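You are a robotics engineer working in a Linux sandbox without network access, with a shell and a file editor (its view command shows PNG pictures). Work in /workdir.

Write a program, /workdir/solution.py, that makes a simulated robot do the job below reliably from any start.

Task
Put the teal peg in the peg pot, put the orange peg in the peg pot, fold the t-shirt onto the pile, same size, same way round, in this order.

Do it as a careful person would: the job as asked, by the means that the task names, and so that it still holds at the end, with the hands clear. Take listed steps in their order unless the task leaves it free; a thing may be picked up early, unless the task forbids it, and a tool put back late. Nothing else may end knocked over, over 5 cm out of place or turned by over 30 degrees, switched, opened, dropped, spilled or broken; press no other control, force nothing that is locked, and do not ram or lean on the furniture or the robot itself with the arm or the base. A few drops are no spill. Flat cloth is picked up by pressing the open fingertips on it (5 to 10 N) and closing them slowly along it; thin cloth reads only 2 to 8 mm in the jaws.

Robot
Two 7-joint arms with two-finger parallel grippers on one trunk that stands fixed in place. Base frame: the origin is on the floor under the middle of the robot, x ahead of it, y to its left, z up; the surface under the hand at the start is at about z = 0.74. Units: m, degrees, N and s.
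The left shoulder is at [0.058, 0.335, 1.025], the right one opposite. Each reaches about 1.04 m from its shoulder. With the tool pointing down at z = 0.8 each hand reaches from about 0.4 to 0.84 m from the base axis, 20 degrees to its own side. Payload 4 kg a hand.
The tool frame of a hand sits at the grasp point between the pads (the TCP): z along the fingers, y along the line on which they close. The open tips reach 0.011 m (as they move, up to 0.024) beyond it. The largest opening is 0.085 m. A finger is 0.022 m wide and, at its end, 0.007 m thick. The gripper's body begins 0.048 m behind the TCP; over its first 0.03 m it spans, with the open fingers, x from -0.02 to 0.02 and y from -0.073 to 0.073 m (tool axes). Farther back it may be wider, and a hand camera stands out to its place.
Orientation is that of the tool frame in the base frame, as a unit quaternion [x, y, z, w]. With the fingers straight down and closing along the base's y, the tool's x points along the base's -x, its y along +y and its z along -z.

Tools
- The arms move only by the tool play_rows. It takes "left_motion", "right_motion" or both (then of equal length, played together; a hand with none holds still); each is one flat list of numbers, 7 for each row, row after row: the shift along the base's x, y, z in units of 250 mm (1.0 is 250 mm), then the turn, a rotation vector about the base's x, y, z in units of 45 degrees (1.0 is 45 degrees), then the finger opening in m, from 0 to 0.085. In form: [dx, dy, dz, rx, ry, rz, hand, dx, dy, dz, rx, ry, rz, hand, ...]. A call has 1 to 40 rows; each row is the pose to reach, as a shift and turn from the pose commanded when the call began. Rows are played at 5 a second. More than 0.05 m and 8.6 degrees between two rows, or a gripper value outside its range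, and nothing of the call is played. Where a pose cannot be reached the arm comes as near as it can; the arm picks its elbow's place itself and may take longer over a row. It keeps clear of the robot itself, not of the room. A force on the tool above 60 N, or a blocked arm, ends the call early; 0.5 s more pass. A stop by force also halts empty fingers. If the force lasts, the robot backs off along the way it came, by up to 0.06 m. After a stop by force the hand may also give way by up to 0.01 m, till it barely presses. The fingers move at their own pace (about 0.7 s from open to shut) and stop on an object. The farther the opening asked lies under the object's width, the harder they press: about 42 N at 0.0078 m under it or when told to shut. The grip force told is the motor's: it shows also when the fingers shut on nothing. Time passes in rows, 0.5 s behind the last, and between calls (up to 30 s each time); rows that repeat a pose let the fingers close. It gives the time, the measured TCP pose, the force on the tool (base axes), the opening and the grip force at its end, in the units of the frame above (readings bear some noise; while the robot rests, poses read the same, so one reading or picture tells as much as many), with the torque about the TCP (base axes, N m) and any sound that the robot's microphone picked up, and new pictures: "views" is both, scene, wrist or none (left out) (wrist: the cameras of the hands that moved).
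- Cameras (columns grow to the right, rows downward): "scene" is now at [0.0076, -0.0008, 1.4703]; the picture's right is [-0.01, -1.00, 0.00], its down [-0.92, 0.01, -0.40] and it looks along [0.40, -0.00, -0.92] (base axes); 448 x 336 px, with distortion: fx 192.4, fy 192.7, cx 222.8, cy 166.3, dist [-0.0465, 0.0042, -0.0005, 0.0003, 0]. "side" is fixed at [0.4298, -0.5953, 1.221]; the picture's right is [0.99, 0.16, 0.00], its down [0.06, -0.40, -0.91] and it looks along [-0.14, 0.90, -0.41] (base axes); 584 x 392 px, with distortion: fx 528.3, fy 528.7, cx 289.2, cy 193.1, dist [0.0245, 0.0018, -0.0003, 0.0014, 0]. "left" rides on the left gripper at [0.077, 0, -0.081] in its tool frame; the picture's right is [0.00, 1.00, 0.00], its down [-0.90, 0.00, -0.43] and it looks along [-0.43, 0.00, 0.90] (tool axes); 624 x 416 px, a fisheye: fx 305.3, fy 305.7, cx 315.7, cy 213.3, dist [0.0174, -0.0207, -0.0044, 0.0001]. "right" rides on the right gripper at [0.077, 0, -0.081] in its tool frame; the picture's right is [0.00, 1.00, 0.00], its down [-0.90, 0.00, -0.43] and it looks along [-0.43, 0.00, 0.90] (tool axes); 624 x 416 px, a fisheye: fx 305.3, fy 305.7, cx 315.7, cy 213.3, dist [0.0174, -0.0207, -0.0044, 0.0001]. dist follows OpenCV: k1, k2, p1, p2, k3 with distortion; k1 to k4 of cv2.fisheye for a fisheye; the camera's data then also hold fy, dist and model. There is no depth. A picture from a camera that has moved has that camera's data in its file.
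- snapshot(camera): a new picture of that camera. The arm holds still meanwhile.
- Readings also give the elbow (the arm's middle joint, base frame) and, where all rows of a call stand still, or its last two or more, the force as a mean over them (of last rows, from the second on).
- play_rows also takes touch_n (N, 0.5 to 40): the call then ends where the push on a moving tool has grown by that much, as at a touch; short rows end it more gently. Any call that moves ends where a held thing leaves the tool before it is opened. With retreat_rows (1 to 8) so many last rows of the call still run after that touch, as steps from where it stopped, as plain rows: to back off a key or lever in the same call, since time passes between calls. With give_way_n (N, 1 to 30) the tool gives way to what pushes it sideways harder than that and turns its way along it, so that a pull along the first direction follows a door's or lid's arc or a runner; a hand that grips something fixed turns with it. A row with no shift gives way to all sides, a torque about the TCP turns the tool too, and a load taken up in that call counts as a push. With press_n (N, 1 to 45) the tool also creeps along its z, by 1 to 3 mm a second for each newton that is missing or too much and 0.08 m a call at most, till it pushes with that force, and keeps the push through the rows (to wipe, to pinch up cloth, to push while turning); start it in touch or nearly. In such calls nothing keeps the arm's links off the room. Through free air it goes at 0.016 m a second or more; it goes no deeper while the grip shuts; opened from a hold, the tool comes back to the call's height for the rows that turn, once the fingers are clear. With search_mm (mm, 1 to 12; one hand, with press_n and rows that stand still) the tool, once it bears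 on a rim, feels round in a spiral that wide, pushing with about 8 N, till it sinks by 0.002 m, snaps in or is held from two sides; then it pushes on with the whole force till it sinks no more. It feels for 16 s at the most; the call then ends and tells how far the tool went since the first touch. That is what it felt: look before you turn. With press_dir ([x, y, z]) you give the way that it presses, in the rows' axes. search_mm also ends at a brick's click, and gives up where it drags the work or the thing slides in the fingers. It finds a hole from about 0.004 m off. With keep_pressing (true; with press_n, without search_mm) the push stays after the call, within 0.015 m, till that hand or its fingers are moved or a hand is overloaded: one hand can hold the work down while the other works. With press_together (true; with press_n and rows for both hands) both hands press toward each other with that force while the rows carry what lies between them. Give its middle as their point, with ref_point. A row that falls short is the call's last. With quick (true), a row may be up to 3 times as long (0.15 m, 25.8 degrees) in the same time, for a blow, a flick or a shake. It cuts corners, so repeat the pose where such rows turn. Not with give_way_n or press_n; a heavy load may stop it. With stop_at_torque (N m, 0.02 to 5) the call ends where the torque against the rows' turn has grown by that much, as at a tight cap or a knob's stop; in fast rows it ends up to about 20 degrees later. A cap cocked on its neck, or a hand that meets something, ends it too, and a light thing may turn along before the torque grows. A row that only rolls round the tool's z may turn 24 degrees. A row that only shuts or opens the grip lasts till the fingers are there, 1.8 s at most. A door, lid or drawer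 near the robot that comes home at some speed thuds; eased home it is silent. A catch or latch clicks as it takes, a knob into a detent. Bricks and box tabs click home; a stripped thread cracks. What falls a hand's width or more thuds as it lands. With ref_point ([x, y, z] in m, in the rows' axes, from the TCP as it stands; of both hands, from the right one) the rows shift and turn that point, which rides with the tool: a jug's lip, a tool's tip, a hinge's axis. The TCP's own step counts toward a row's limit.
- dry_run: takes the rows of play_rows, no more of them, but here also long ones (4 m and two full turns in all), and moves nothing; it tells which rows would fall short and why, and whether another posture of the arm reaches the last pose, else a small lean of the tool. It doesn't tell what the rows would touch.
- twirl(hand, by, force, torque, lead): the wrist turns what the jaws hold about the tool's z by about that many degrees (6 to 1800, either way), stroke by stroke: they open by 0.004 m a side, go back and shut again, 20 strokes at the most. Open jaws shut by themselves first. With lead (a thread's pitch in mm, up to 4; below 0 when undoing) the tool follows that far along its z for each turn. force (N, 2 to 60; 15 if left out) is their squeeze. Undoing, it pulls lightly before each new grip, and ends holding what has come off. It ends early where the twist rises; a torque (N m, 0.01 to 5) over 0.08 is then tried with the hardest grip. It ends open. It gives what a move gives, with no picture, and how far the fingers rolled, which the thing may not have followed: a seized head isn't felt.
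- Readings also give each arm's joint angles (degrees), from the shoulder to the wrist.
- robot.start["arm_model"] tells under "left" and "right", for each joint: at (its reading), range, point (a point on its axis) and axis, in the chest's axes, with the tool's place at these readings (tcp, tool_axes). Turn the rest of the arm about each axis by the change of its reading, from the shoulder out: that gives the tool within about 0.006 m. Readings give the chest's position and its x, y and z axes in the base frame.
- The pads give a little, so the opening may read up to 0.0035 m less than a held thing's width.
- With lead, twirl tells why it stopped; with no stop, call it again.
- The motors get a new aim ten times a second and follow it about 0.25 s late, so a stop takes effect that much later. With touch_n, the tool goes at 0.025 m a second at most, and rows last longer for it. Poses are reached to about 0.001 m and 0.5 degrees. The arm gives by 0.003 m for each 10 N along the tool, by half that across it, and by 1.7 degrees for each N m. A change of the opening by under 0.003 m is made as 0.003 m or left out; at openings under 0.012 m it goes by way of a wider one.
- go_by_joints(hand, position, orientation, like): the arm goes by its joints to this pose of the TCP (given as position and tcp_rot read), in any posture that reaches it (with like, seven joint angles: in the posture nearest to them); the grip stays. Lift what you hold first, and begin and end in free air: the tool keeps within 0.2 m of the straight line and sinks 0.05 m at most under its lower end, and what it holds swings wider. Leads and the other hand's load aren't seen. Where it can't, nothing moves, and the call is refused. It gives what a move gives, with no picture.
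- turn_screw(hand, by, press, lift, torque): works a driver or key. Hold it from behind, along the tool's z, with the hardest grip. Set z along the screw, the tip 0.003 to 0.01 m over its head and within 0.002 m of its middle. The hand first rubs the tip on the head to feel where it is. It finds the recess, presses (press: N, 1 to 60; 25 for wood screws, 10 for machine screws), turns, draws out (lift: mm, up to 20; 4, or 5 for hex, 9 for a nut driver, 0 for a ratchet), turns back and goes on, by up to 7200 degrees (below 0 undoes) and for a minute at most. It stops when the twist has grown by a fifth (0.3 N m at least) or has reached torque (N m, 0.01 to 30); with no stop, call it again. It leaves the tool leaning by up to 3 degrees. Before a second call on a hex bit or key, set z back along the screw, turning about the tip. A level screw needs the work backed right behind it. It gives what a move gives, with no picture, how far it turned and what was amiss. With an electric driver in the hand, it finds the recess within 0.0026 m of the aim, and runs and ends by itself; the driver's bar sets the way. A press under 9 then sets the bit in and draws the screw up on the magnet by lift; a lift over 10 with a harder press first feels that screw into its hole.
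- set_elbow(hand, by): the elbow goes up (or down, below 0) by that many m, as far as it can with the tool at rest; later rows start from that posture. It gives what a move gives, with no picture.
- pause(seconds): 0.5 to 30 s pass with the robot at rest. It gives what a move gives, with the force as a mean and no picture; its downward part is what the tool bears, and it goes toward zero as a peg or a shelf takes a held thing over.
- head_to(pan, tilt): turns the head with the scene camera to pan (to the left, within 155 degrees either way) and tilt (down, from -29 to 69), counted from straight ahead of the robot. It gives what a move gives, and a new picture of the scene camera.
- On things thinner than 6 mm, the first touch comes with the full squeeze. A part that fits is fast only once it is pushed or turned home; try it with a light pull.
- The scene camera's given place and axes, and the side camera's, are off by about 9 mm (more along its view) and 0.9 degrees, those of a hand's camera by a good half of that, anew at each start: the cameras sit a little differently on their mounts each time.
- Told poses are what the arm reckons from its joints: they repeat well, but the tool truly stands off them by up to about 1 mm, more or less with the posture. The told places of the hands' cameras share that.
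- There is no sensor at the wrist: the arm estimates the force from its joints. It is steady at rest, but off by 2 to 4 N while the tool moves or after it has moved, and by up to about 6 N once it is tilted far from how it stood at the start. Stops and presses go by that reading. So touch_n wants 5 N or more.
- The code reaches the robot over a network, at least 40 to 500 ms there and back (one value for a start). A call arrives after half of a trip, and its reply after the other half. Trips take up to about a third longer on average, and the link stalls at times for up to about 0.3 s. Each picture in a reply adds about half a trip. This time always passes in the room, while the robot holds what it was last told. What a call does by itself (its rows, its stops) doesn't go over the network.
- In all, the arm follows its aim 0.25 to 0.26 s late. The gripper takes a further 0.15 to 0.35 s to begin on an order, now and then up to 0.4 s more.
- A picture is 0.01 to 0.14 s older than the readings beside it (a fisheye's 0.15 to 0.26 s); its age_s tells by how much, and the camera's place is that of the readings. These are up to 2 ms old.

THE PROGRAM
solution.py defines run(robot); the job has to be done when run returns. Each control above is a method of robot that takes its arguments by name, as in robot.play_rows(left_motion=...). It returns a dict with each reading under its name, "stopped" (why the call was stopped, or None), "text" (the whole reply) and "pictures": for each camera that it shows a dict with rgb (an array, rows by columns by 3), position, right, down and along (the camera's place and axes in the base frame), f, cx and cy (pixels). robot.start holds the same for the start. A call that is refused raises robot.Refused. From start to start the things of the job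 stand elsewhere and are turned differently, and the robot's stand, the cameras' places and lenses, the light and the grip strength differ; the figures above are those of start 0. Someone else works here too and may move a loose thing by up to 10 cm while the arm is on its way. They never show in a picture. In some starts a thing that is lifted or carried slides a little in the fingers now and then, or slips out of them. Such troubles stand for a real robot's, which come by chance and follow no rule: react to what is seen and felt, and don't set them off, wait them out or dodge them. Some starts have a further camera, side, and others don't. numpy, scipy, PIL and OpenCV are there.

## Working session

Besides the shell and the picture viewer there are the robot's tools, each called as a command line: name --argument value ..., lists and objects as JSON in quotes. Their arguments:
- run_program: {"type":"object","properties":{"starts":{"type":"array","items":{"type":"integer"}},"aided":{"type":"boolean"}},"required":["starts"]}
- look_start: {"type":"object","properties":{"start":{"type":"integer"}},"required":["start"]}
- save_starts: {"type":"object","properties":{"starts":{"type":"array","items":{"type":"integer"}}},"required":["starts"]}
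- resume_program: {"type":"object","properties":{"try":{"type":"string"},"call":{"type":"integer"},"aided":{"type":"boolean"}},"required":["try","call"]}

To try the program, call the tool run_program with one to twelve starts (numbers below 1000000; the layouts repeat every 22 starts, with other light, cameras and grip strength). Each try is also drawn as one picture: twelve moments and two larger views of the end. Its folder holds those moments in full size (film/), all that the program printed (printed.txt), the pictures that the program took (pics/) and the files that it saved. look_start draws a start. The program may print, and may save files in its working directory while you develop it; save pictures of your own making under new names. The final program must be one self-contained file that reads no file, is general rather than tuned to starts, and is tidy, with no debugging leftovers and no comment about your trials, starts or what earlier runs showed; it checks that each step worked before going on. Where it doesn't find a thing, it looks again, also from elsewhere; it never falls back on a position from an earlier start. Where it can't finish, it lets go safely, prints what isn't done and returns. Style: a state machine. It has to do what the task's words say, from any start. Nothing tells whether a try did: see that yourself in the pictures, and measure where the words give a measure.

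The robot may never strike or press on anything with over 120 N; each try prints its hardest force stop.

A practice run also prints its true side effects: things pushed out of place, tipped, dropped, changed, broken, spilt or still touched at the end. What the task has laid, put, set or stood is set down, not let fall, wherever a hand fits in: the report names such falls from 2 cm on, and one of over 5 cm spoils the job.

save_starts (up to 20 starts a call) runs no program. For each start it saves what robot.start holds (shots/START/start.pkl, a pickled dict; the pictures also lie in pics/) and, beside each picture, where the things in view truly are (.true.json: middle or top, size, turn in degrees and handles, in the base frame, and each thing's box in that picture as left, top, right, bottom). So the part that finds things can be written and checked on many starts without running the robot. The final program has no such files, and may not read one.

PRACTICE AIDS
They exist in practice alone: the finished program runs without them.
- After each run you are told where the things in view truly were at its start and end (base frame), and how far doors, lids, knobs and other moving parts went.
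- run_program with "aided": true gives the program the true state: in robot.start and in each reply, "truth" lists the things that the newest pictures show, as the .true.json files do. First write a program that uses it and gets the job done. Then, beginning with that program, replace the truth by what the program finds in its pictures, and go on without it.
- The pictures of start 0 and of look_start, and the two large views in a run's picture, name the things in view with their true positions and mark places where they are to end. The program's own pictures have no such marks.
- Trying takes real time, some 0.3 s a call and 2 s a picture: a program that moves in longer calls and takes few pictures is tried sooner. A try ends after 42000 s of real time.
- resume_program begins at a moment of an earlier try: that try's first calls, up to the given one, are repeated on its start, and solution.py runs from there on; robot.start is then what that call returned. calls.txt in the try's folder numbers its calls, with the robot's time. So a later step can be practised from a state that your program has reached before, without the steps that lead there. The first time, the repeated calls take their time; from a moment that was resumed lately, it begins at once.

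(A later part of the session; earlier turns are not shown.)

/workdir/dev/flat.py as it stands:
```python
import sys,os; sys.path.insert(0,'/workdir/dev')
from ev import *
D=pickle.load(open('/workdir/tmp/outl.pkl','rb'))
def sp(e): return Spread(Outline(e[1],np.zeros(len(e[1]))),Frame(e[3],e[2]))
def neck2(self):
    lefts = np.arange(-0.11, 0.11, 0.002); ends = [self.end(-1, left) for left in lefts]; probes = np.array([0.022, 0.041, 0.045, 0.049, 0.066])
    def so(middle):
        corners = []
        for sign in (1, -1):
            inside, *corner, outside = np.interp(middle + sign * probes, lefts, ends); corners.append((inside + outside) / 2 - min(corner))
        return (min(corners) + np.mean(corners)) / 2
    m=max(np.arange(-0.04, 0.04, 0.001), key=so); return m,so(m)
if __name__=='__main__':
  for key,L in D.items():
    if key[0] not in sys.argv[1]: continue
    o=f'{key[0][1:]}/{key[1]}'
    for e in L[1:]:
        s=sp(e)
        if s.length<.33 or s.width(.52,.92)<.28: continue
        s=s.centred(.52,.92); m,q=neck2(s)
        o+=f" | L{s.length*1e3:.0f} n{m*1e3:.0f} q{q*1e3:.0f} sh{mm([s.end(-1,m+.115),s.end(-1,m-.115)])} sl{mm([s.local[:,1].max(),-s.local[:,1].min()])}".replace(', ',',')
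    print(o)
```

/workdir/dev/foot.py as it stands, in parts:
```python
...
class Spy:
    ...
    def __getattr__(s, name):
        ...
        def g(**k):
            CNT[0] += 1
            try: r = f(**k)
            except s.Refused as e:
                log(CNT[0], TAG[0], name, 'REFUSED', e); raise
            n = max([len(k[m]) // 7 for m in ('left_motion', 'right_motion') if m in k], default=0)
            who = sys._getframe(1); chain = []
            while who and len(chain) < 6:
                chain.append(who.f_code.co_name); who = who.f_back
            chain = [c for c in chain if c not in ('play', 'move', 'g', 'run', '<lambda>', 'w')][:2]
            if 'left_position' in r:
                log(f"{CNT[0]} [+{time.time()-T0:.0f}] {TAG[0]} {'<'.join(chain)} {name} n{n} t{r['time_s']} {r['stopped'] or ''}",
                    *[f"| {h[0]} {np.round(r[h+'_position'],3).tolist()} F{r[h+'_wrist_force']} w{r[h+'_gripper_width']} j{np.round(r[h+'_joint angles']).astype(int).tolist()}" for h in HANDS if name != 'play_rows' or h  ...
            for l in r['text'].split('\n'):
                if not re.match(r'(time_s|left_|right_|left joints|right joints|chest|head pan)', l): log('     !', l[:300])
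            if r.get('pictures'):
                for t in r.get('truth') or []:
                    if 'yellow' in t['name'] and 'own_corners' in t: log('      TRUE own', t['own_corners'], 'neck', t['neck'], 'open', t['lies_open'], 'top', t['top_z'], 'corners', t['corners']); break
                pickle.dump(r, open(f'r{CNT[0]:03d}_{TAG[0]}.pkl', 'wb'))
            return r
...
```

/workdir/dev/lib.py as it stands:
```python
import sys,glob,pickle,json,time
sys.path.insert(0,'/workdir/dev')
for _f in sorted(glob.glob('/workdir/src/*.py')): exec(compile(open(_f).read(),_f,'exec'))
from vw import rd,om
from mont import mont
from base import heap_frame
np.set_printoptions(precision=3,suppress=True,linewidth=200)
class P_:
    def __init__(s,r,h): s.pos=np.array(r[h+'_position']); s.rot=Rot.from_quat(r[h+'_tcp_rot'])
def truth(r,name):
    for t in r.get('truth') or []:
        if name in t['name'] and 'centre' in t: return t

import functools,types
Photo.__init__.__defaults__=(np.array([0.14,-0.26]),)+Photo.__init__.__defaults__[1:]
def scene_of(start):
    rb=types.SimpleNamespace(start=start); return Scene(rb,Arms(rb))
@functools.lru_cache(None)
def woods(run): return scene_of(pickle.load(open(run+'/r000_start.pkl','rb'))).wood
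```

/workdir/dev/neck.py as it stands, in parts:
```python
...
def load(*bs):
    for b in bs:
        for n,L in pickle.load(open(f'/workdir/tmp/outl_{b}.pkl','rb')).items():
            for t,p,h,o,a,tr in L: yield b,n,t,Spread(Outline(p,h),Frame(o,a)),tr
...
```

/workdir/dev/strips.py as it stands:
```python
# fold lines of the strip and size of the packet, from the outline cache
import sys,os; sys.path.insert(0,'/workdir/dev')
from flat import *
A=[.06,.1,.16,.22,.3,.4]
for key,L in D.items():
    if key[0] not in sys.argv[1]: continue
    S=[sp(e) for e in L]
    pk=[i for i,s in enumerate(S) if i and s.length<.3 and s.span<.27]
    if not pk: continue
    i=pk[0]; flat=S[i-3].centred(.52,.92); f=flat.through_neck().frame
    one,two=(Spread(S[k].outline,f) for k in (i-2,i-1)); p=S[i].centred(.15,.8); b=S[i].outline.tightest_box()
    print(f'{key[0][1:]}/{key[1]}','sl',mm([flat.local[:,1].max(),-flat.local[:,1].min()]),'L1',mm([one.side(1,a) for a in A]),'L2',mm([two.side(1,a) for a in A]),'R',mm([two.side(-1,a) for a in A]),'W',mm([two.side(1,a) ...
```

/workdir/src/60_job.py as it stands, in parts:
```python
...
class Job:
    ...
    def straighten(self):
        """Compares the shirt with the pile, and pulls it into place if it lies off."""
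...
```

View /workdir/tmp/a.png

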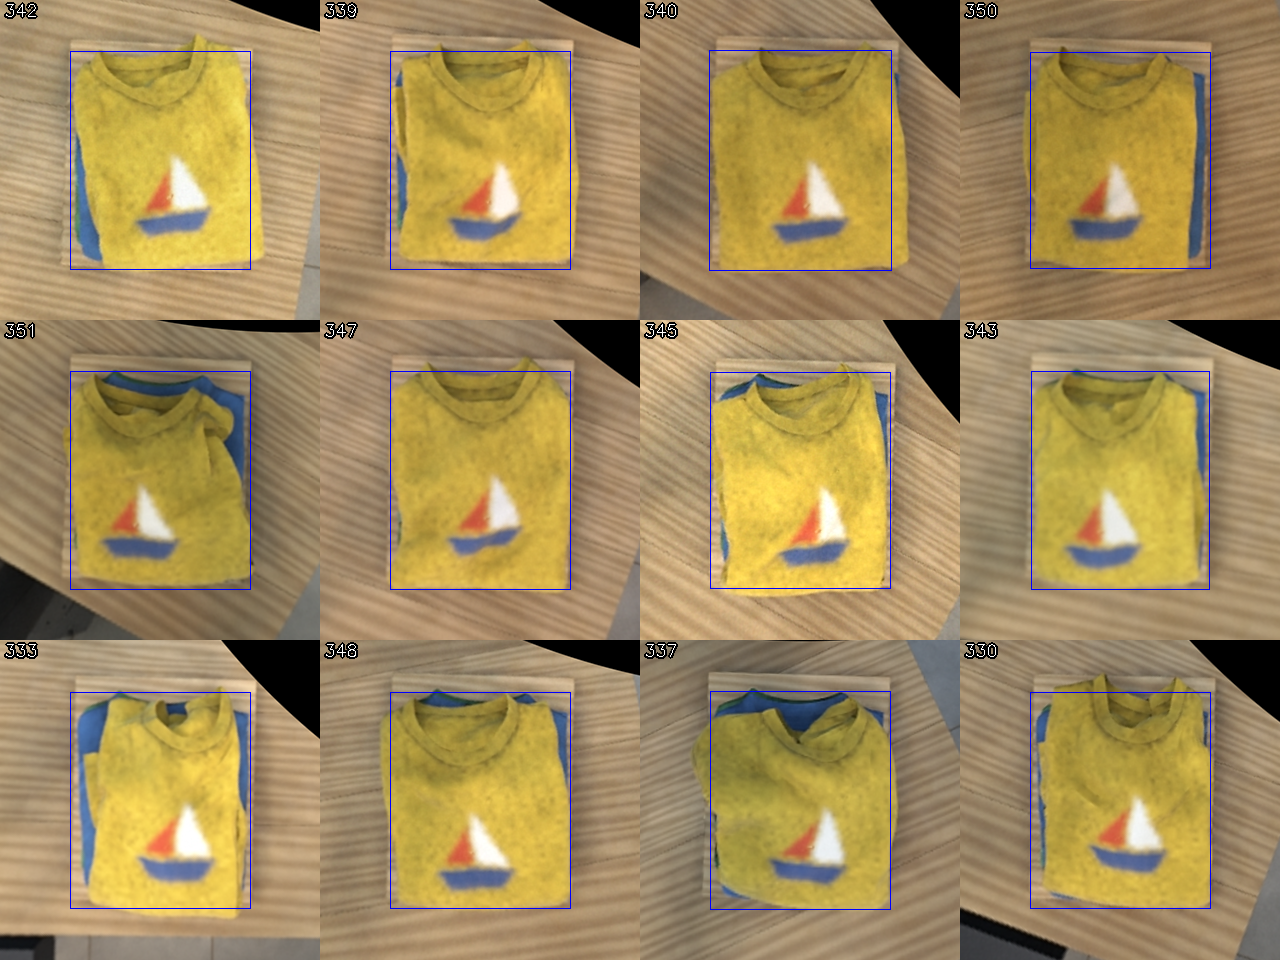

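```bash
cd /workdir; python dev/cross.py 019,022; python dev/strips.py 019 | sed -E 's/ L1.* W / W /'; python dev/ev.py 022 "[333,337,351,342]" 4 "[-4,-3,-2,-1]"
```

```text
19 200 x0.34 yaw 90 w [3.7 3.7] end [[387,74|385,-74]] neck [-18,0] > [427,-9] hem moved [-16,8]
19 204 x0.34 yaw 102 w [6.4 3.2] end [[383,74|393,-74]] neck [-20,-6] > [412,-3] hem moved [8,-6]
19 210 x0.46 yaw 92 w [2.2 3.6] end [[378,77|377,-77]] neck [-22,7] > [418,42] hem moved [1,8]
19 311 x0.35 yaw 96 w [1.6 2.9] end [[403,75|400,-75]] neck [-14,7] > [434,9] hem moved [-2,-6]
19 313 x0.34 yaw 94 w [4.9 4.2] end [[392,74|389,-74]] neck [-17,6] > [435,2] hem moved [-21,2]
19 317 x0.43 yaw 89 w [3.3 3.7] end [[372,76|383,-76]] neck [-21,-10] > [404,-14] hem moved [-3,5]
19 318 x0.43 yaw 92 w [2.1 3.9] end [[373,75|339,-75]] neck [-31,4] > [389,-9] hem moved [-2,8]
19 319 x0.35 yaw 92 w [4.  3.2] end [[371,75|358,-75]] neck [-26,11] > [412,-4] hem moved [-19,11]
19 320 x0.47 yaw 91 w [4.4 4.1] end [[377,76|371,-76]] neck [-22,11] > [437,7] hem moved [-6,-4]
19 326 x0.35 yaw 90 w [4.7 4. ] end [[373,75|359,-75]] neck [-24,13] > [411,1] hem moved [-19,1]
19 328 x0.42 yaw 95 w [4.  3.2] end [[382,76|389,-76]] neck [-17,3] > [442,5] hem moved [-20,20]
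19 329 x0.43 yaw 273 w [2.7 4.1] end [[410,77|398,-77]] neck [-14,14] > [441,21] hem moved [-1,-1]
22 330 x0.34 yaw 88 w [3.9 3.6] end [[382,74|390,-74]] neck [-20,-6] > [391,-12] hem moved [-20,9]
22 333 x0.35 yaw 90 w [2.4 3.6] end [[386,76|402,-76]] neck [-23,-26] > [422,-26] hem moved [-6,7]
22 337 x0.34 yaw 84 w [1.7 4.8] end [[394,74|396,-74]] neck [-18,-5] > [455,16] hem moved [6,-2]
22 339 x0.43 yaw 89 w [3.2 4. ] end [[373,76|370,-76]] neck [-24,0] > [416,-5] hem moved [-8,5]
22 340 x0.43 yaw 87 w [3.7 3.9] end [[372,75|376,-75]] neck [-16,-9] > [425,-17] hem moved [-6,6]
22 342 x0.48 yaw 89 w [1.5 3.7] end [[391,76|376,-76]] neck [-16,9] > [440,6] hem moved [-6,-4]
22 343 x0.38 yaw 84 w [3.7 4.3] end [[365,75|352,-75]] neck [-29,8] > [411,-3] hem moved [-8,-5]
22 345 x0.39 yaw 94 w [2.9 3.6] end [[380,75|392,-75]] neck [-21,-5] > [426,3] hem moved [-6,3]
22 347 x0.45 yaw 94 w [3.6 4.8] end [[382,77|378,-77]] neck [-26,12] > [395,10] hem moved [-6,3]
22 348 x0.35 yaw 88 w [3.  4.1] end [[383,76|380,-76]] neck [-19,-3] > [419,-1] hem moved [-5,-11]
22 350 x0.43 yaw 89 w [3.6 4. ] end [[382,75|383,-75]] neck [-20,7] > [427,-4] hem moved [-8,-7]
22 351 x0.42 yaw 273 w [3.3 3.7] end [[401,77|384,-77]] neck [-16,12] > [415,20] hem moved [-4,-7]
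19/200 sl [186, 235] W [169, 174, 171, 171, 168, 166] pk [233, 175, 172, 175]
19/204 sl [222, 228] W [176, 176, 167, 171, 173, 164] pk [221, 180, 177, 180]
19/210 sl [232, 228] W [168, 171, 171, 169, 168, 160] pk [256, 194, 178, 198]
19/311 sl [214, 210] W [168, 172, 167, 165, 158, 142] pk [231, 169, 164, 169]
19/313 sl [235, 217] W [166, 165, 164, 162, 164, 164] pk [259, 180, 174, 181]
19/317 sl [200, 212] W [153, 159, 157, 160, 157, 148] pk [229, 166, 159, 165]
19/318 sl [219, 209] W [155, 164, 162, 163, 164, 168] pk [218, 174, 169, 173]
19/319 sl [219, 209] W [160, 163, 162, 160, 165, 155] pk [233, 177, 175, 176]
19/320 sl [241, 210] W [178, 177, 172, 172, 172, 159] pk [241, 183, 177, 181]
19/326 sl [229, 246] W [163, 163, 166, 165, 168, 165] pk [240, 173, 169, 172]
19/328 sl [232, 218] W [164, 167, 165, 165, 162, 152] pk [238, 171, 167, 171]
19/329 sl [208, 224] W [175, 178, 176, 175, 170, 150] pk [240, 192, 185, 192]
```

View /workdir/tmp/a.png

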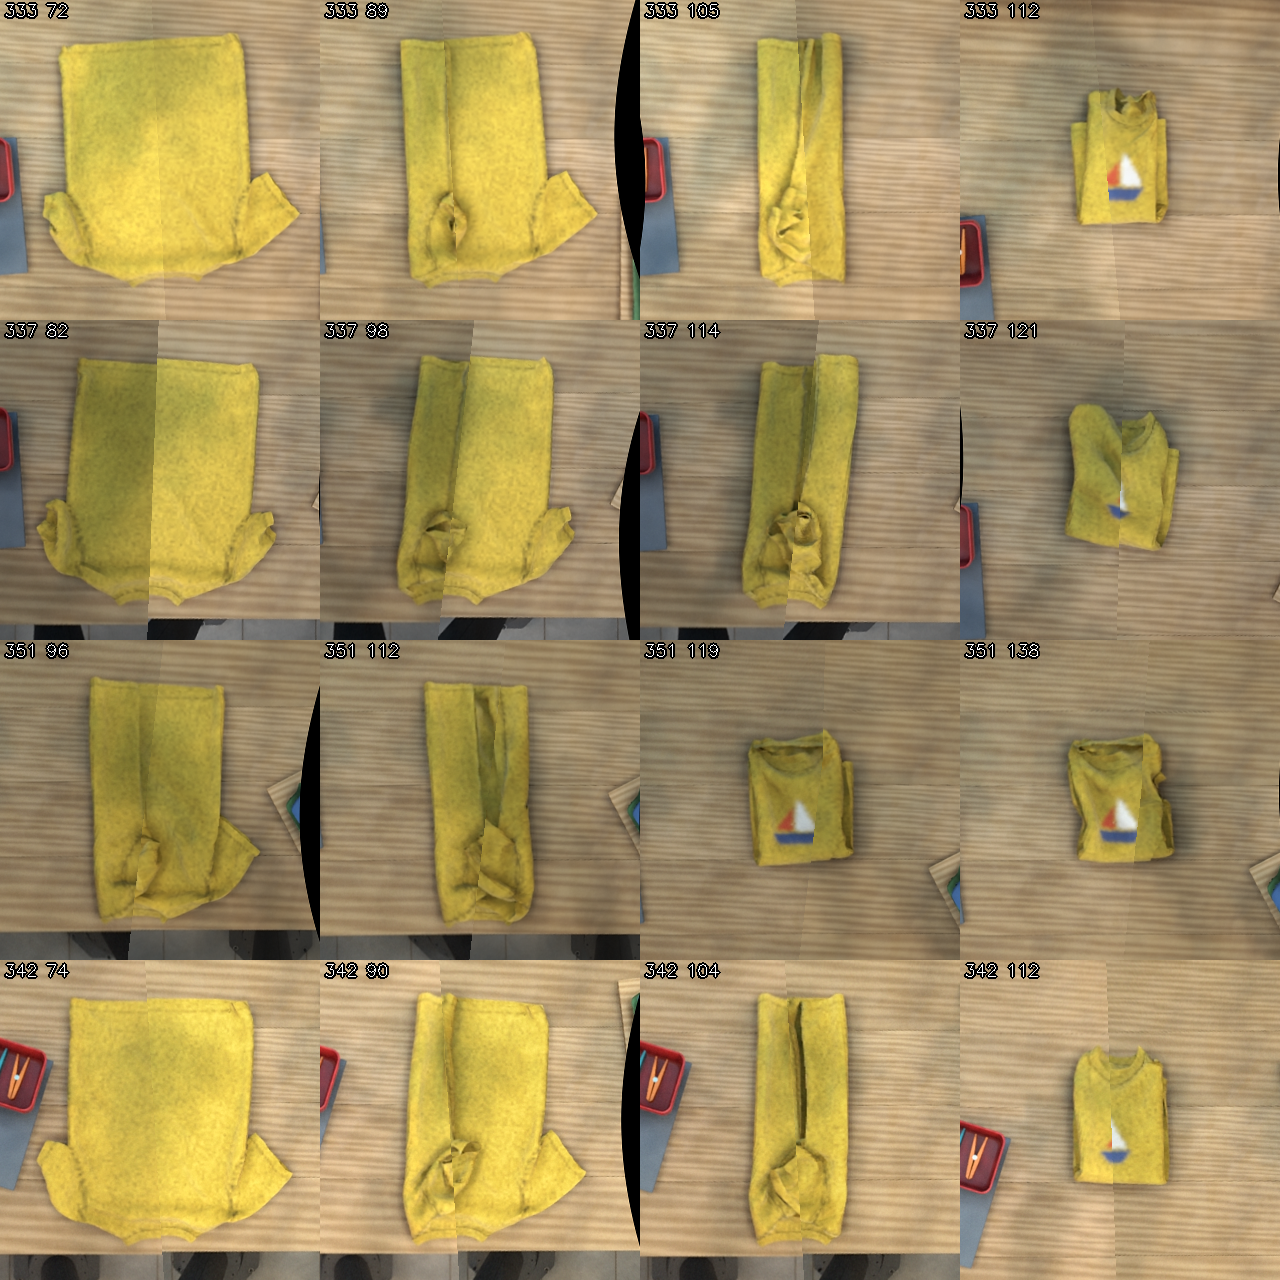

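```bash
cd /workdir; f() { sed -n "/== $2/,/== $3/p" runs/022_start$1/log.txt | sed -E 's/ j\[[^]]*\]//g; s/\[\+[0-9]+\] //; s/play_rows //' | cut -c1-${4:-230}; }; f 333 fold_right_side fold_across 260; echo; f 351 stack straighten | head -40
```

```text
== fold_right_side
66 fold_right_side rest<make_way_for n8 t204.8  | r [0.349, -0.52, 1.06] F[0.3, 0.7, 1.1] w0.0852
67 fold_right_side unwind<rest go_by_joints n0 t209.5  | l [0.533, -0.091, 1.018] F[0.4, -0.6, 0.5] w0.0848 | r [0.35, -0.52, 1.059] F[0.8, 1.4, -1.0] w0.0852
68 fold_right_side pinch<pinch n21 t214.6  | l [0.432, -0.435, 0.796] F[1.1, -0.4, -1.6] w0.03
69 fold_right_side pinch<pinch n2 t215.7  | l [0.432, -0.435, 0.767] F[1.2, -0.4, 3.1] w0.03
70 fold_right_side pinch<pinch n2 t217.2  | l [0.433, -0.435, 0.767] F[1.3, 1.7, 4.1] w0.0028
    PINCH {'tag': 'fold_right_side', 'call': 68, 'hands': {'left': ([0.442, -0.4429, 0.7447], 142.5, 0.03, 0.0028)}}
71 fold_right_side fold_side<fold_right_side n1 t218.3  | l [0.431, -0.435, 0.776] F[1.2, 0.8, -1.6] w0.0028
72 fold_right_side pinch<pinch n14 t221.9  | r [0.735, -0.348, 0.795] F[1.8, 0.2, 0.6] w0.0304
73 fold_right_side pinch<pinch n2 t223.0  | r [0.735, -0.348, 0.767] F[0.6, -0.2, 5.0] w0.0308
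74 fold_right_side pinch<pinch n2 t225.7  | r [0.736, -0.347, 0.768] F[-0.5, 0.6, 6.3] w0.004
    PINCH {'tag': 'fold_right_side', 'call': 72, 'hands': {'right': ([0.7431, -0.3472, 0.7423], 182.5, 0.03, 0.004)}}
75 fold_right_side carry<carry n13 t229.0  | l [0.434, -0.193, 0.788] F[1.2, -0.6, 1.1] w0.0024 | r [0.737, -0.268, 0.774] F[-0.1, 0.3, 3.5] w0.004
76 fold_right_side release<fold_side n5 t231.2  | l [0.431, -0.163, 0.838] F[0.3, 0.0, -0.9] w0.0304 | r [0.735, -0.229, 0.823] F[1.1, 0.4, -0.3] w0.03
77 fold_right_side fold_side<fold_right_side n8 t233.4  | l [0.413, -0.118, 0.863] F[0.2, -0.7, -0.8] w0.0304 | r [0.735, -0.229, 0.921] F[1.5, 0.5, -0.4] w0.03
78 fold_right_side look<spread n20 t238.2  | l [0.533, -0.09, 1.017] F[0.6, -1.0, -0.5] w0.0848 | r [0.551, -0.338, 1.018] F[0.5, 1.3, -0.3] w0.0852
      TRUE own [[0.743, -0.208, 0.756], [0.745, -0.226, 0.757], [0.451, -0.156, 0.781], [0.439, -0.203, 0.753]] neck [0.328, -0.229, 0.742] open 0.43 top 0.784 corners [[0.336, -0.141, 0.748], [0.322, -0.281, 0.747], [0.752, -0.277, 0.753], [0.75, -0.132, 0.74
    spread {'origin': [0.3254, -0.2263], 'angle': 2.5} len 0.436 area 0.0613
== fold_across

== stack
90 stack rest<make_way_for n10 t308.1  | l [0.349, 0.52, 1.06] F[-2.1, 0.3, 0.0] w0.0829
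91 stack unwind<rest go_by_joints n0 t311.6  | l [0.35, 0.52, 1.06] F[0.0, -0.2, -0.3] w0.0829 | r [0.672, 0.085, 1.009] F[-1.9, -2.7, 2.6] w0.0833
92 stack look<close_in n17 t315.9  | r [0.552, -0.144, 1.066] F[-0.5, -0.7, 1.2] w0.0833
      TRUE own [[0.816, 0.26, 0.744], [0.812, 0.199, 0.749], [0.75, 0.255, 0.758], [0.753, 0.233, 0.754]] neck [0.837, 0.27, 0.772] open 0.25 top 0.785 corners [[0.639, 0.32, 0.758], [0.654, 0.155, 0.754], [0.861, 0.189, 0.765], [
    search pile {'origin': [0.5645, -0.1353], 'angle': 29.1} 0.217 0.18
93 stack pinch<pinch n13 t319.9  | l [0.715, 0.321, 0.794] F[-0.5, 1.2, -1.4] w0.0503 | r [0.769, 0.158, 0.799] F[-1.1, -1.8, 0.7] w0.0507
94 stack pinch<pinch n2 t322.0  | l [0.715, 0.321, 0.766] F[-0.8, 0.7, 1.5] w0.0503 | r [0.769, 0.159, 0.768] F[-0.4, -2.6, 1.7] w0.0507
95 stack pinch<pinch n8 t325.2  | l [0.725, 0.302, 0.768] F[0.9, -0.3, 10.1] w0.0081 | r [0.764, 0.177, 0.768] F[-1.6, -3.6, 8.3] w0.0041
96 stack pinch<pinch n4 t327.1  | r [0.767, 0.163, 0.783] F[-1.4, -1.0, -0.4] w0.0551
97 stack pinch<pinch n2 t328.4  | r [0.766, 0.163, 0.768] F[-1.1, -1.4, 1.6] w0.0555
98 stack pinch<pinch n8 t330.9  | r [0.761, 0.184, 0.769] F[-1.6, -3.1, 9.4] w0.0044
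99 stack pinch<pinch n4 t332.6  | r [0.765, 0.167, 0.782] F[-1.6, -1.4, 0.6] w0.0596
100 stack pinch<pinch n2 t333.9  | r [0.765, 0.168, 0.767] F[-2.1, 0.1, 0.6] w0.0599
101 stack pinch<pinch n9 t336.6  | r [0.76, 0.19, 0.769] F[0.2, -2.4, 6.8] w0.0048
102 stack pinch<pinch n4 t338.5  | r [0.763, 0.172, 0.782] F[-1.8, -2.4, 0.8] w0.0651
103 stack let_go<pinch n1 t341.7  | l [0.726, 0.301, 0.771] F[-0.5, 0.1, 1.8] w0.0296 | r [0.763, 0.172, 0.782] F[-1.1, -2.1, 0.0] w0.0303
104 stack let_go<pinch n3 t343.4  | l [0.722, 0.302, 0.859] F[-2.3, 0.8, -0.5] w0.0296 | r [0.762, 0.172, 0.882] F[0.2, -1.3, 0.6] w0.03
== RECOVER ['    c = CNT[0] + 1; ok = _pinch(self, grips, *a, **k)', '                         ~~~~~~^^^^^^^^^^^^^^^^^^^^^^', '  File "solution.py", line 1033, in pinch', '    raise Slipped']
105 stack look<spread n18 t347.8  | l [0.722, 0.367, 1.015] F[0.6, -0.3, -0.7] w0.0851 | r [0.682, 0.078, 1.003] F[0.1, -1.6, 1.5] w0.0851
      TRUE own [[0.818, 0.26, 0.744], [0.809, 0.207, 0.75], [0.751, 0.255, 0.761], [0.755, 0.235, 0.757]] neck [0.842, 0.268, 0.771] open 0.24 top 0.787 corners [[0.651, 0.318, 0.754], [0.658, 0.154, 0.753], [0.857, 0.184, 0.761],
    spread {'origin': [0.6437, 0.2436], 'angle': 2.8} len 0.224 area 0.0337
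== stack
106 stack rest<make_way_for n10 t351.3  | l [0.349, 0.52, 1.059] F[-1.5, 0.0, 0.7] w0.0851
107 stack look<close_in n17 t355.6  | r [0.551, -0.141, 1.064] F[0.3, -0.5, 0.1] w0.0851
      TRUE own [[0.818, 0.26, 0.744], [0.809, 0.207, 0.75], [0.751, 0.255, 0.761], [0.755, 0.235, 0.757]] neck [0.842, 0.268, 0.771] open 0.24 top 0.787 corners [[0.651, 0.318, 0.754], [0.658, 0.154, 0.753], [0.857, 0.184, 0.761],
    search pile {'origin': [0.5668, -0.1363], 'angle': 30.1} 0.218 0.18
108 stack pinch<pinch n13 t359.5  | l [0.729, 0.305, 0.795] F[-1.3, 0.5, 0.3] w0.0503 | r [0.758, 0.185, 0.798] F[-1.0, -1.4, -0.9] w0.0503
109 stack pinch<pinch n2 t360.8  | l [0.729, 0.304, 0.766] F[-3.2, -1.6, 2.9] w0.0507 | r [0.757, 0.186, 0.769] F[-0.7, -3.2, 2.8] w0.0503
110 stack pinch<pinch n8 t363.3  | l [0.737, 0.289, 0.768] F[-2.8, 4.3, 12.1] w0.007 | r [0.755, 0.203, 0.77] F[0.4, -3.8, 8.5] w0.007
    PINCH {'tag': 'stack', 'call': 108, 'hands': {'left': ([0.73, 0.3006, 0.7415], 198.6, 0.05, 0.007), 'right': ([0.768, 0.1929, 0.7471], 198.6, 0.05, 0.007)}}
    SHORT 0.0 10 left
111 stack carry<carry n21 t369.1  | l [0.533, -0.1, 0.93] F[-1.5, 0.9, 0.4] w0.0067 | r [0.592, -0.171, 0.93] F[-1.1, -1.8, -1.0] w0.0067
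112 stack carry<carry n7 t371.5  | l [0.532, -0.101, 0.822] F[-1.6, 2.6, 3.5] w0.0067 | r [0.593, -0.171, 0.823] F[-1.8, -3.0, 6.7] w0.0067
113 stack release<carry_over n6 t374.9  | l [0.494, -0.056, 0.879] F[-1.1, 0.8, -0.4] w0.03 | r [0.631, -0.217, 0.879] F[-0.7, -0.7, -0.1] w0.0296
== straighten
```

```bash
cd /workdir; ls runs/022_start333/pics | tr '\n' ' '; ls runs/022_start333/film; python - <<'EOF'
import cv2,numpy as np
d='/workdir/runs/022_start333/pics/'
ims=[cv2.imread(d+f) for f in ['089_left.png','089_right.png','105_left.png','105_right.png']]
cv2.imwrite('/workdir/tmp/a.png',np.vstack([np.hstack(ims[:2]),np.hstack(ims[2:])]))
EOF
sed -n "/== fold_left_side/,/== fold_right_side/p" runs/022_start333/log.txt | sed -E 's/ j\[[^]]*\]//g; s/\[\+[0-9]+\] //; s/play_rows //' | cut -c1-260;  grep -B3 "== fold_left_side" runs/022_start333/log.txt | cut -c1-250
```

```text
000_left.json 000_left.png 000_right.json 000_right.png 000_scene.json 000_scene.png 000_side.json 000_side.png 006_scene.json 006_scene.png 007_right.json 007_right.png 009_left.json 009_left.png 011_left.json 011_left.png 023_left.json 023_left.png 024_left.json 024_left.png 036_left.json 036_left.png 037_left.json 037_left.png 040_right.json 040_right.png 051_left.json 051_left.png 051_right.json 051_right.png 062_left.json 062_left.png 062_right.json 062_right.png 072_left.json 072_left.png 072_right.json 072_right.png 089_left.json 089_left.png 089_right.json 089_right.png 105_left.json 105_left.png 105_right.json 105_right.png 112_left.json 112_left.png 112_right.json 112_right.png 116_right.json 116_right.png 126_right.json 126_right.png 128_left.json 128_left.png 00_0s.png
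01_18s.png
02_37s.png
03_59s.png
04_82s.png
05_105s.png
06_135s.png
07_162s.png
08_193s.png
09_229s.png
10_277s.png
11_310s.png
== fold_left_side
53 fold_left_side unwind<rest go_by_joints n0 t170.7  | l [0.35, 0.52, 1.06] F[1.6, 0.2, -0.6] w0.0832 | r [0.538, -0.343, 1.018] F[0.0, 0.5, 1.7] w0.0852
54 fold_left_side rest<make_way_for n2 t171.8  | l [0.35, 0.52, 1.06] F[1.7, -0.8, -0.6] w0.0832
55 fold_left_side pinch<pinch n18 t176.3  | r [0.442, -0.039, 0.793] F[-0.3, 0.3, 1.6] w0.0296
56 fold_left_side pinch<pinch n2 t177.3  | r [0.443, -0.04, 0.767] F[-0.5, -0.3, 10.8] w0.03
57 fold_left_side pinch<pinch n2 t180.0  | r [0.444, -0.039, 0.768] F[1.3, -1.4, 9.7] w0.0044
    PINCH {'tag': 'fold_left_side', 'call': 55, 'hands': {'right': ([0.4421, -0.0395, 0.7385], 222.5, 0.03, 0.0044)}}
58 fold_left_side fold_side<fold_left_side n7 t182.3  | r [0.431, -0.048, 0.771] F[0.2, 0.7, 4.3] w0.0044
59 fold_left_side pinch<pinch n20 t187.0  | l [0.71, -0.057, 0.795] F[0.8, -0.5, -0.1] w0.03
60 fold_left_side pinch<pinch n2 t188.1  | l [0.71, -0.057, 0.766] F[0.1, -0.9, 1.5] w0.03
61 fold_left_side pinch<pinch n2 t189.6  | l [0.71, -0.058, 0.767] F[0.8, -1.7, 3.6] w0.0024
    PINCH {'tag': 'fold_left_side', 'call': 59, 'hands': {'left': ([0.7172, -0.0559, 0.7423], 182.5, 0.03, 0.0024)}}
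62 fold_left_side carry<carry n12 t192.7  | l [0.717, -0.173, 0.775] F[1.1, -0.9, -0.2] w0.0024 | r [0.451, -0.212, 0.774] F[1.2, 2.5, 4.7] w0.004
63 fold_left_side release<fold_side n6 t195.0  | l [0.717, -0.21, 0.821] F[1.0, -0.1, -1.8] w0.0304 | r [0.452, -0.242, 0.827] F[0.3, 0.0, -0.2] w0.03
64 fold_left_side fold_side<fold_left_side n8 t197.4  | l [0.716, -0.209, 0.919] F[1.2, -0.1, -1.3] w0.0304 | r [0.44, -0.326, 0.864] F[0.9, 1.3, 0.7] w0.03
65 fold_left_side look<spread n20 t202.1  | l [0.533, -0.09, 1.018] F[1.0, -1.5, -0.9] w0.0848 | r [0.55, -0.337, 1.018] F[-0.8, 0.6, 0.0] w0.0852
      TRUE own [[0.746, -0.205, 0.757], [0.761, -0.344, 0.756], [0.44, -0.463, 0.744], [0.437, -0.221, 0.768]] neck [0.331, -0.235, 0.742] open 0.73 top 0.783 corners [[0.336, -0.148, 0.75], [0.44, -0.463, 0.744], [0.763, -0.35, 0.748], [0.75, -0.126, 0.75]]
    spread {'origin': [0.3258, -0.2263], 'angle': 2.5} len 0.439 area 0.1079
== fold_right_side
52 [+2010] smooth_out look<spread play_rows n25 t162.4  | l [0.527, -0.102, 1.017] F[1.3, 0.5, 0.2] w0.0832 j[38, 51, -15, 33, 12, 97, -140] | r [0.538, -0.343, 1.018] F[-0.7, 0.6, 0.7] w0.0852 j[-1, 25, 2, 80, -1, 75, -85]
      TRUE own [[0.735, -0.058, 0.755], [0.757, -0.354, 0.756], [0.44, -0.463, 0.743], [0.435, -0.044, 0.741]] neck [0.334, -0.236, 0.742] open 0.94 top 0.777 corners [[0.362, -0.076, 0.743], [0.44, -0.463, 0.743], [0.759, -0.36, 0.748], [0.738, -0.0
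    spread {'origin': [0.3277, -0.2325], 'angle': 2.9} len 0.435 area 0.1414
== fold_left_side
```

View /workdir/tmp/a.png

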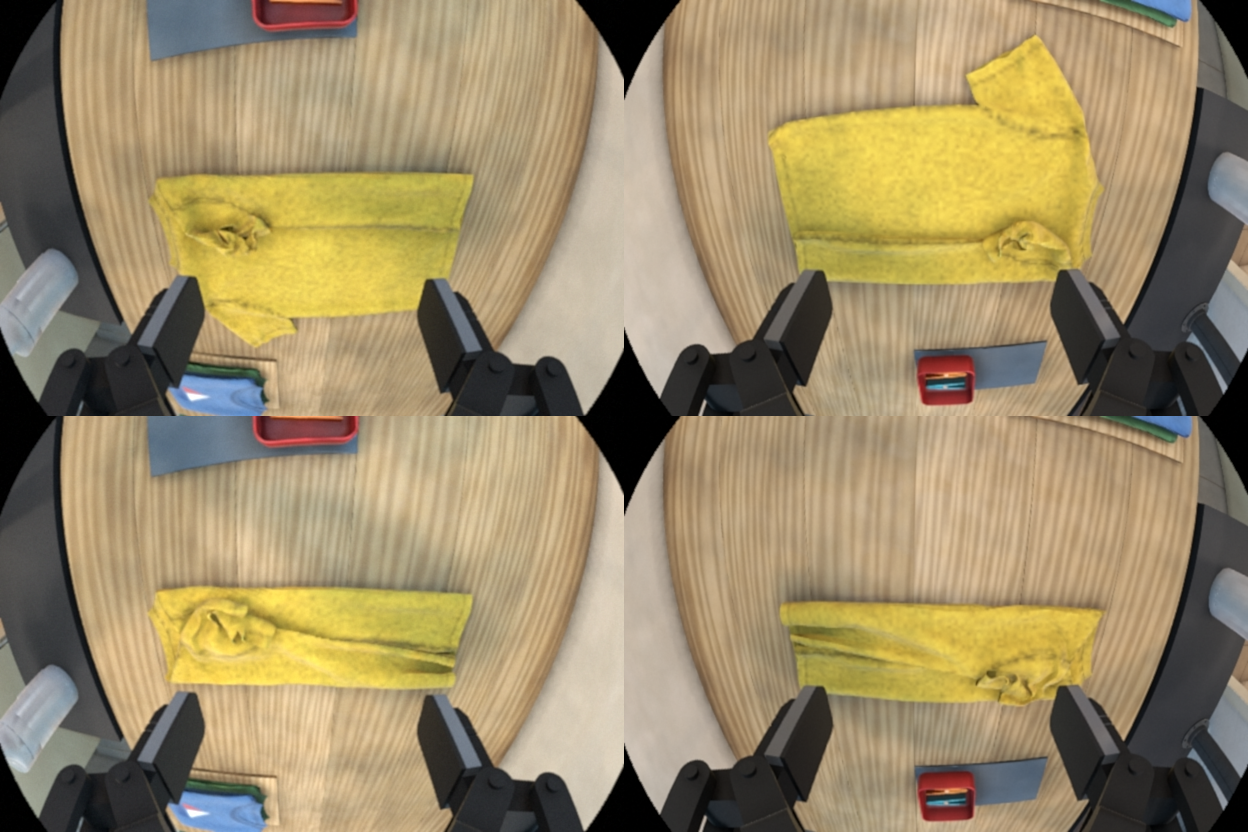

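```bash
cd /workdir; for d in runs/022_start* runs/019_start*; do echo -n "$(basename $d): "; awk '/^== /{s=$2} /TRUE own/{match($0,/ top [0-9.]+/); printf "%s:%s ", substr(s,1,9), substr($0,RSTART+7,RLENGTH-7)}' $d/log.txt | sed -E 's/(survey|put_teal_|put_orang|spread_by):[0-9]+ //g'; echo; done; python - <<'EOF'
import pickle,glob
f=sorted(glob.glob('/workdir/runs/022_start339/r*straighten.pkl'))[-1]
r=pickle.load(open(f,'rb'))
for t in r['truth']: print(t)
f=sorted(glob.glob('/workdir/runs/022_start339/r*_stack.pkl'))[-1]
r=pickle.load(open(f,'rb'))
for t in r['truth']: print(t)
EOF
```

```text
022_start330: turn_over:782 smooth_ou:773 smooth_ou:769 fold_left:777 fold_righ:784 fold_acro:79 stack:79 straighte:83 finish:83 
022_start333: turn_over:766 smooth_ou:777 fold_left:783 fold_righ:784 fold_acro:786 stack:786 straighte:838 finish:838 
022_start337: turn_over:771 smooth_ou:765 smooth_ou:768 fold_left:779 fold_righ:786 fold_acro:791 stack:791 straighte:848 straighte:851 finish:851 
022_start339: turn_over:769 smooth_ou:778 smooth_ou:776 fold_left:772 fold_righ:796 fold_acro:787 stack:787 straighte:832 finish:832 
022_start340: turn_over:772 smooth_ou:771 smooth_ou:769 smooth_ou:769 smooth_ou:769 fold_left:771 fold_righ:776 fold_acro:783 stack:783 straighte:829 straighte:829 finish:829 
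022_start342: turn_over:766 smooth_ou:764 fold_left:778 fold_righ:786 fold_acro:78 stack:78 straighte:833 straighte:83 finish:83 
022_start343: turn_over:767 smooth_ou:764 smooth_ou:766 fold_left:774 fold_righ:788 fold_acro:781 stack:781 straighte:834 finish:834 
022_start345: turn_over:768 smooth_ou:764 fold_left:782 fold_righ:781 fold_acro:787 stack:787 straighte:84 finish:84 
022_start347: turn_over:773 smooth_ou:764 fold_left:781 fold_righ:795 fold_acro:788 stack:788 straighte:836 finish:836 
022_start348: turn_over:77 smooth_ou:768 smooth_ou:77 fold_left:77 fold_righ:783 fold_acro:78 stack:78 straighte:829 finish:829 
022_start350: turn_over:767 smooth_ou:757 fold_left:772 fold_righ:786 fold_acro:78 stack:78 straighte:828 finish:828 
022_start351: turn_over:771 smooth_ou:773 smooth_ou:768 fold_left:781 fold_righ:782 fold_acro:785 stack:785 RECOVER:787 stack:787 straighte:84 finish:84 
019_start200: turn_over:77 smooth_ou:772 smooth_ou:774 smooth_ou:772 fold_left:779 fold_righ:785 fold_acro:782 stack:782 straighte:836 finish:836 
019_start204: turn_over:766 smooth_ou:772 smooth_ou:769 fold_left:777 fold_righ:78 fold_acro:787 stack:787 straighte:83 finish:83 
019_start210: turn_over:77 smooth_ou:766 fold_left:765 fold_righ:788 fold_acro:792 stack:792 stack:792 stack:792 RECOVER:788 stack:788 straighte:835 straighte:837 straighte:837 finish:837 
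019_start311: turn_over:764 smooth_ou:77 free_shou:194 free_shou:769 free_shou:769 smooth_ou:766 free_shou:196 free_shou:768 free_shou:768 smooth_ou:765 free_shou:197 free_shou:769 free_shou:766 smooth_ou:765 fold_left:785 fold_righ:789 fold_acro:784 stack:784 straighte:831 finish:831 
019_start313: turn_over:771 smooth_ou:774 free_shou:197 free_shou:769 free_shou:768 smooth_ou:768 smooth_ou:763 fold_left:784 fold_righ:783 fold_acro:779 stack:779 straighte:833 finish:833 
019_start317: turn_over:769 smooth_ou:773 free_shou:197 free_shou:771 free_shou:771 smooth_ou:773 smooth_ou:77 fold_left:78 fold_righ:791 fold_acro:785 stack:785 straighte:831 finish:831 
019_start318: turn_over:764 smooth_ou:764 free_shou:191 free_shou:773 free_shou:773 smooth_ou:768 smooth_ou:766 fold_left:784 fold_righ:793 fold_acro:801 stack:801 straighte:839 finish:839 
019_start319: turn_over:771 smooth_ou:77 free_shou:193 free_shou:774 free_shou:774 smooth_ou:767 smooth_ou:766 fold_left:777 fold_righ:795 fold_acro:787 stack:787 straighte:831 straighte:832 finish:832 
019_start320: turn_over:77 smooth_ou:771 free_shou:193 free_shou:772 free_shou:772 smooth_ou:767 fold_left:776 fold_righ:796 fold_acro:781 stack:781 straighte:831 finish:831 
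019_start326: turn_over:772 smooth_ou:77 free_shou:195 free_shou:77 free_shou:77 smooth_ou:77 fold_left:781 fold_righ:777 fold_acro:779 stack:779 straighte:831 finish:831 
019_start328: turn_over:765 smooth_ou:771 free_shou:192 free_shou:771 free_shou:771 smooth_ou:768 fold_left:768 fold_righ:78 fold_acro:783 stack:783 straighte:831 finish:831 
019_start329: turn_over:77 smooth_ou:766 free_shou:194 free_shou:771 free_shou:771 smooth_ou:768 smooth_ou:766 fold_left:786 fold_righ:793 fold_acro:785 stack:785 straighte:841 finish:841 
{'name': 'teal peg', 'centre': [0.718, 0.124, 0.758], 'size': [0.076, 0.022, 0.017], 'yaw': 4.0, 'tilt': 0, 'foot_top_z': [0.75, 0.767]}
{'name': 'peg pot', 'top': [0.718, 0.106, 0.75], 'size': [0.11, 0.09], 'yaw': -87.0}
{'name': 'orange peg', 'centre': [0.723, 0.086, 0.758], 'size': [0.076, 0.022, 0.017], 'yaw': -175.0, 'tilt': 0, 'foot_top_z': [0.75, 0.767]}
{'name': 'yellow t-shirt', 'centre': [0.648, -0.551, 0.805], 'corners': [[0.554, -0.483, 0.824], [0.57, -0.648, 0.807], [0.769, -0.609, 0.798], [0.735, -0.452, 0.801]], 'top_z': 0.832, 'own_corners': [[0.721, -0.515, 0.798], [0.711, -0.525, 0.799], [0.655, -0.51, 0.8], [0.675, -0.592, 0.804]], 'lies_open': 0.25, 'neck': [0.761, -0.529, 0.792]}
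{'name': 'folded blue t-shirt', 'centre': [0.651, -0.544, 0.78], 'size': [0.189, 0.229, 0.021], 'yaw': -82.0, 'tilt': 0, 'foot_top_z': [0.77, 0.791]}
{'name': 'folded green t-shirt', 'centre': [0.662, -0.534, 0.759], 'size': [0.189, 0.229, 0.021], 'yaw': -84.0, 'tilt': 0, 'foot_top_z': [0.747, 0.771]}
{'name': 'clothes board', 'centre': [0.655, -0.539, 0.744], 'size': [0.21, 0.26, 0.009], 'yaw': -83.0, 'tilt': 0, 'foot_top_z': [0.74, 0.749]}
{'name': 'teal peg', 'centre': [0.718, 0.124, 0.758], 'size': [0.076, 0.022, 0.017], 'yaw': 4.0, 'tilt': 0, 'foot_top_z': [0.75, 0.767]}
{'name': 'peg pot', 'top': [0.718, 0.106, 0.75], 'size': [0.11, 0.09], 'yaw': -87.0}
{'name': 'orange peg', 'centre': [0.723, 0.086, 0.758], 'size': [0.076, 0.022, 0.017], 'yaw': -175.0, 'tilt': 0, 'foot_top_z': [0.75, 0.767]}
{'name': 'yellow t-shirt', 'centre': [0.734, -0.174, 0.754], 'corners': [[0.637, -0.253, 0.761], [0.837, -0.255, 0.745], [0.845, -0.105, 0.76], [0.639, -0.091, 0.762]], 'top_z': 0.787, 'own_corners': [[0.819, -0.168, 0.748], [0.802, -0.167, 0.748], [0.756, -0.141, 0.749], [0.751, -0.222, 0.754]], 'lies_open': 0.25, 'neck': [0.845, -0.176, 0.754]}
{'name': 'folded blue t-shirt', 'centre': [0.651, -0.544, 0.78], 'size': [0.189, 0.229, 0.021], 'yaw': -82.0, 'tilt': 0, 'foot_top_z': [0.77, 0.791]}
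{'name': 'folded green t-shirt', 'centre': [0.662, -0.534, 0.759], 'size': [0.189, 0.229, 0.021], 'yaw': -84.0, 'tilt': 0, 'foot_top_z': [0.747, 0.771]}
{'name': 'clothes board', 'centre': [0.655, -0.539, 0.744], 'size': [0.21, 0.26, 0.009], 'yaw': -83.0, 'tilt': 0, 'foot_top_z': [0.74, 0.749]}
```

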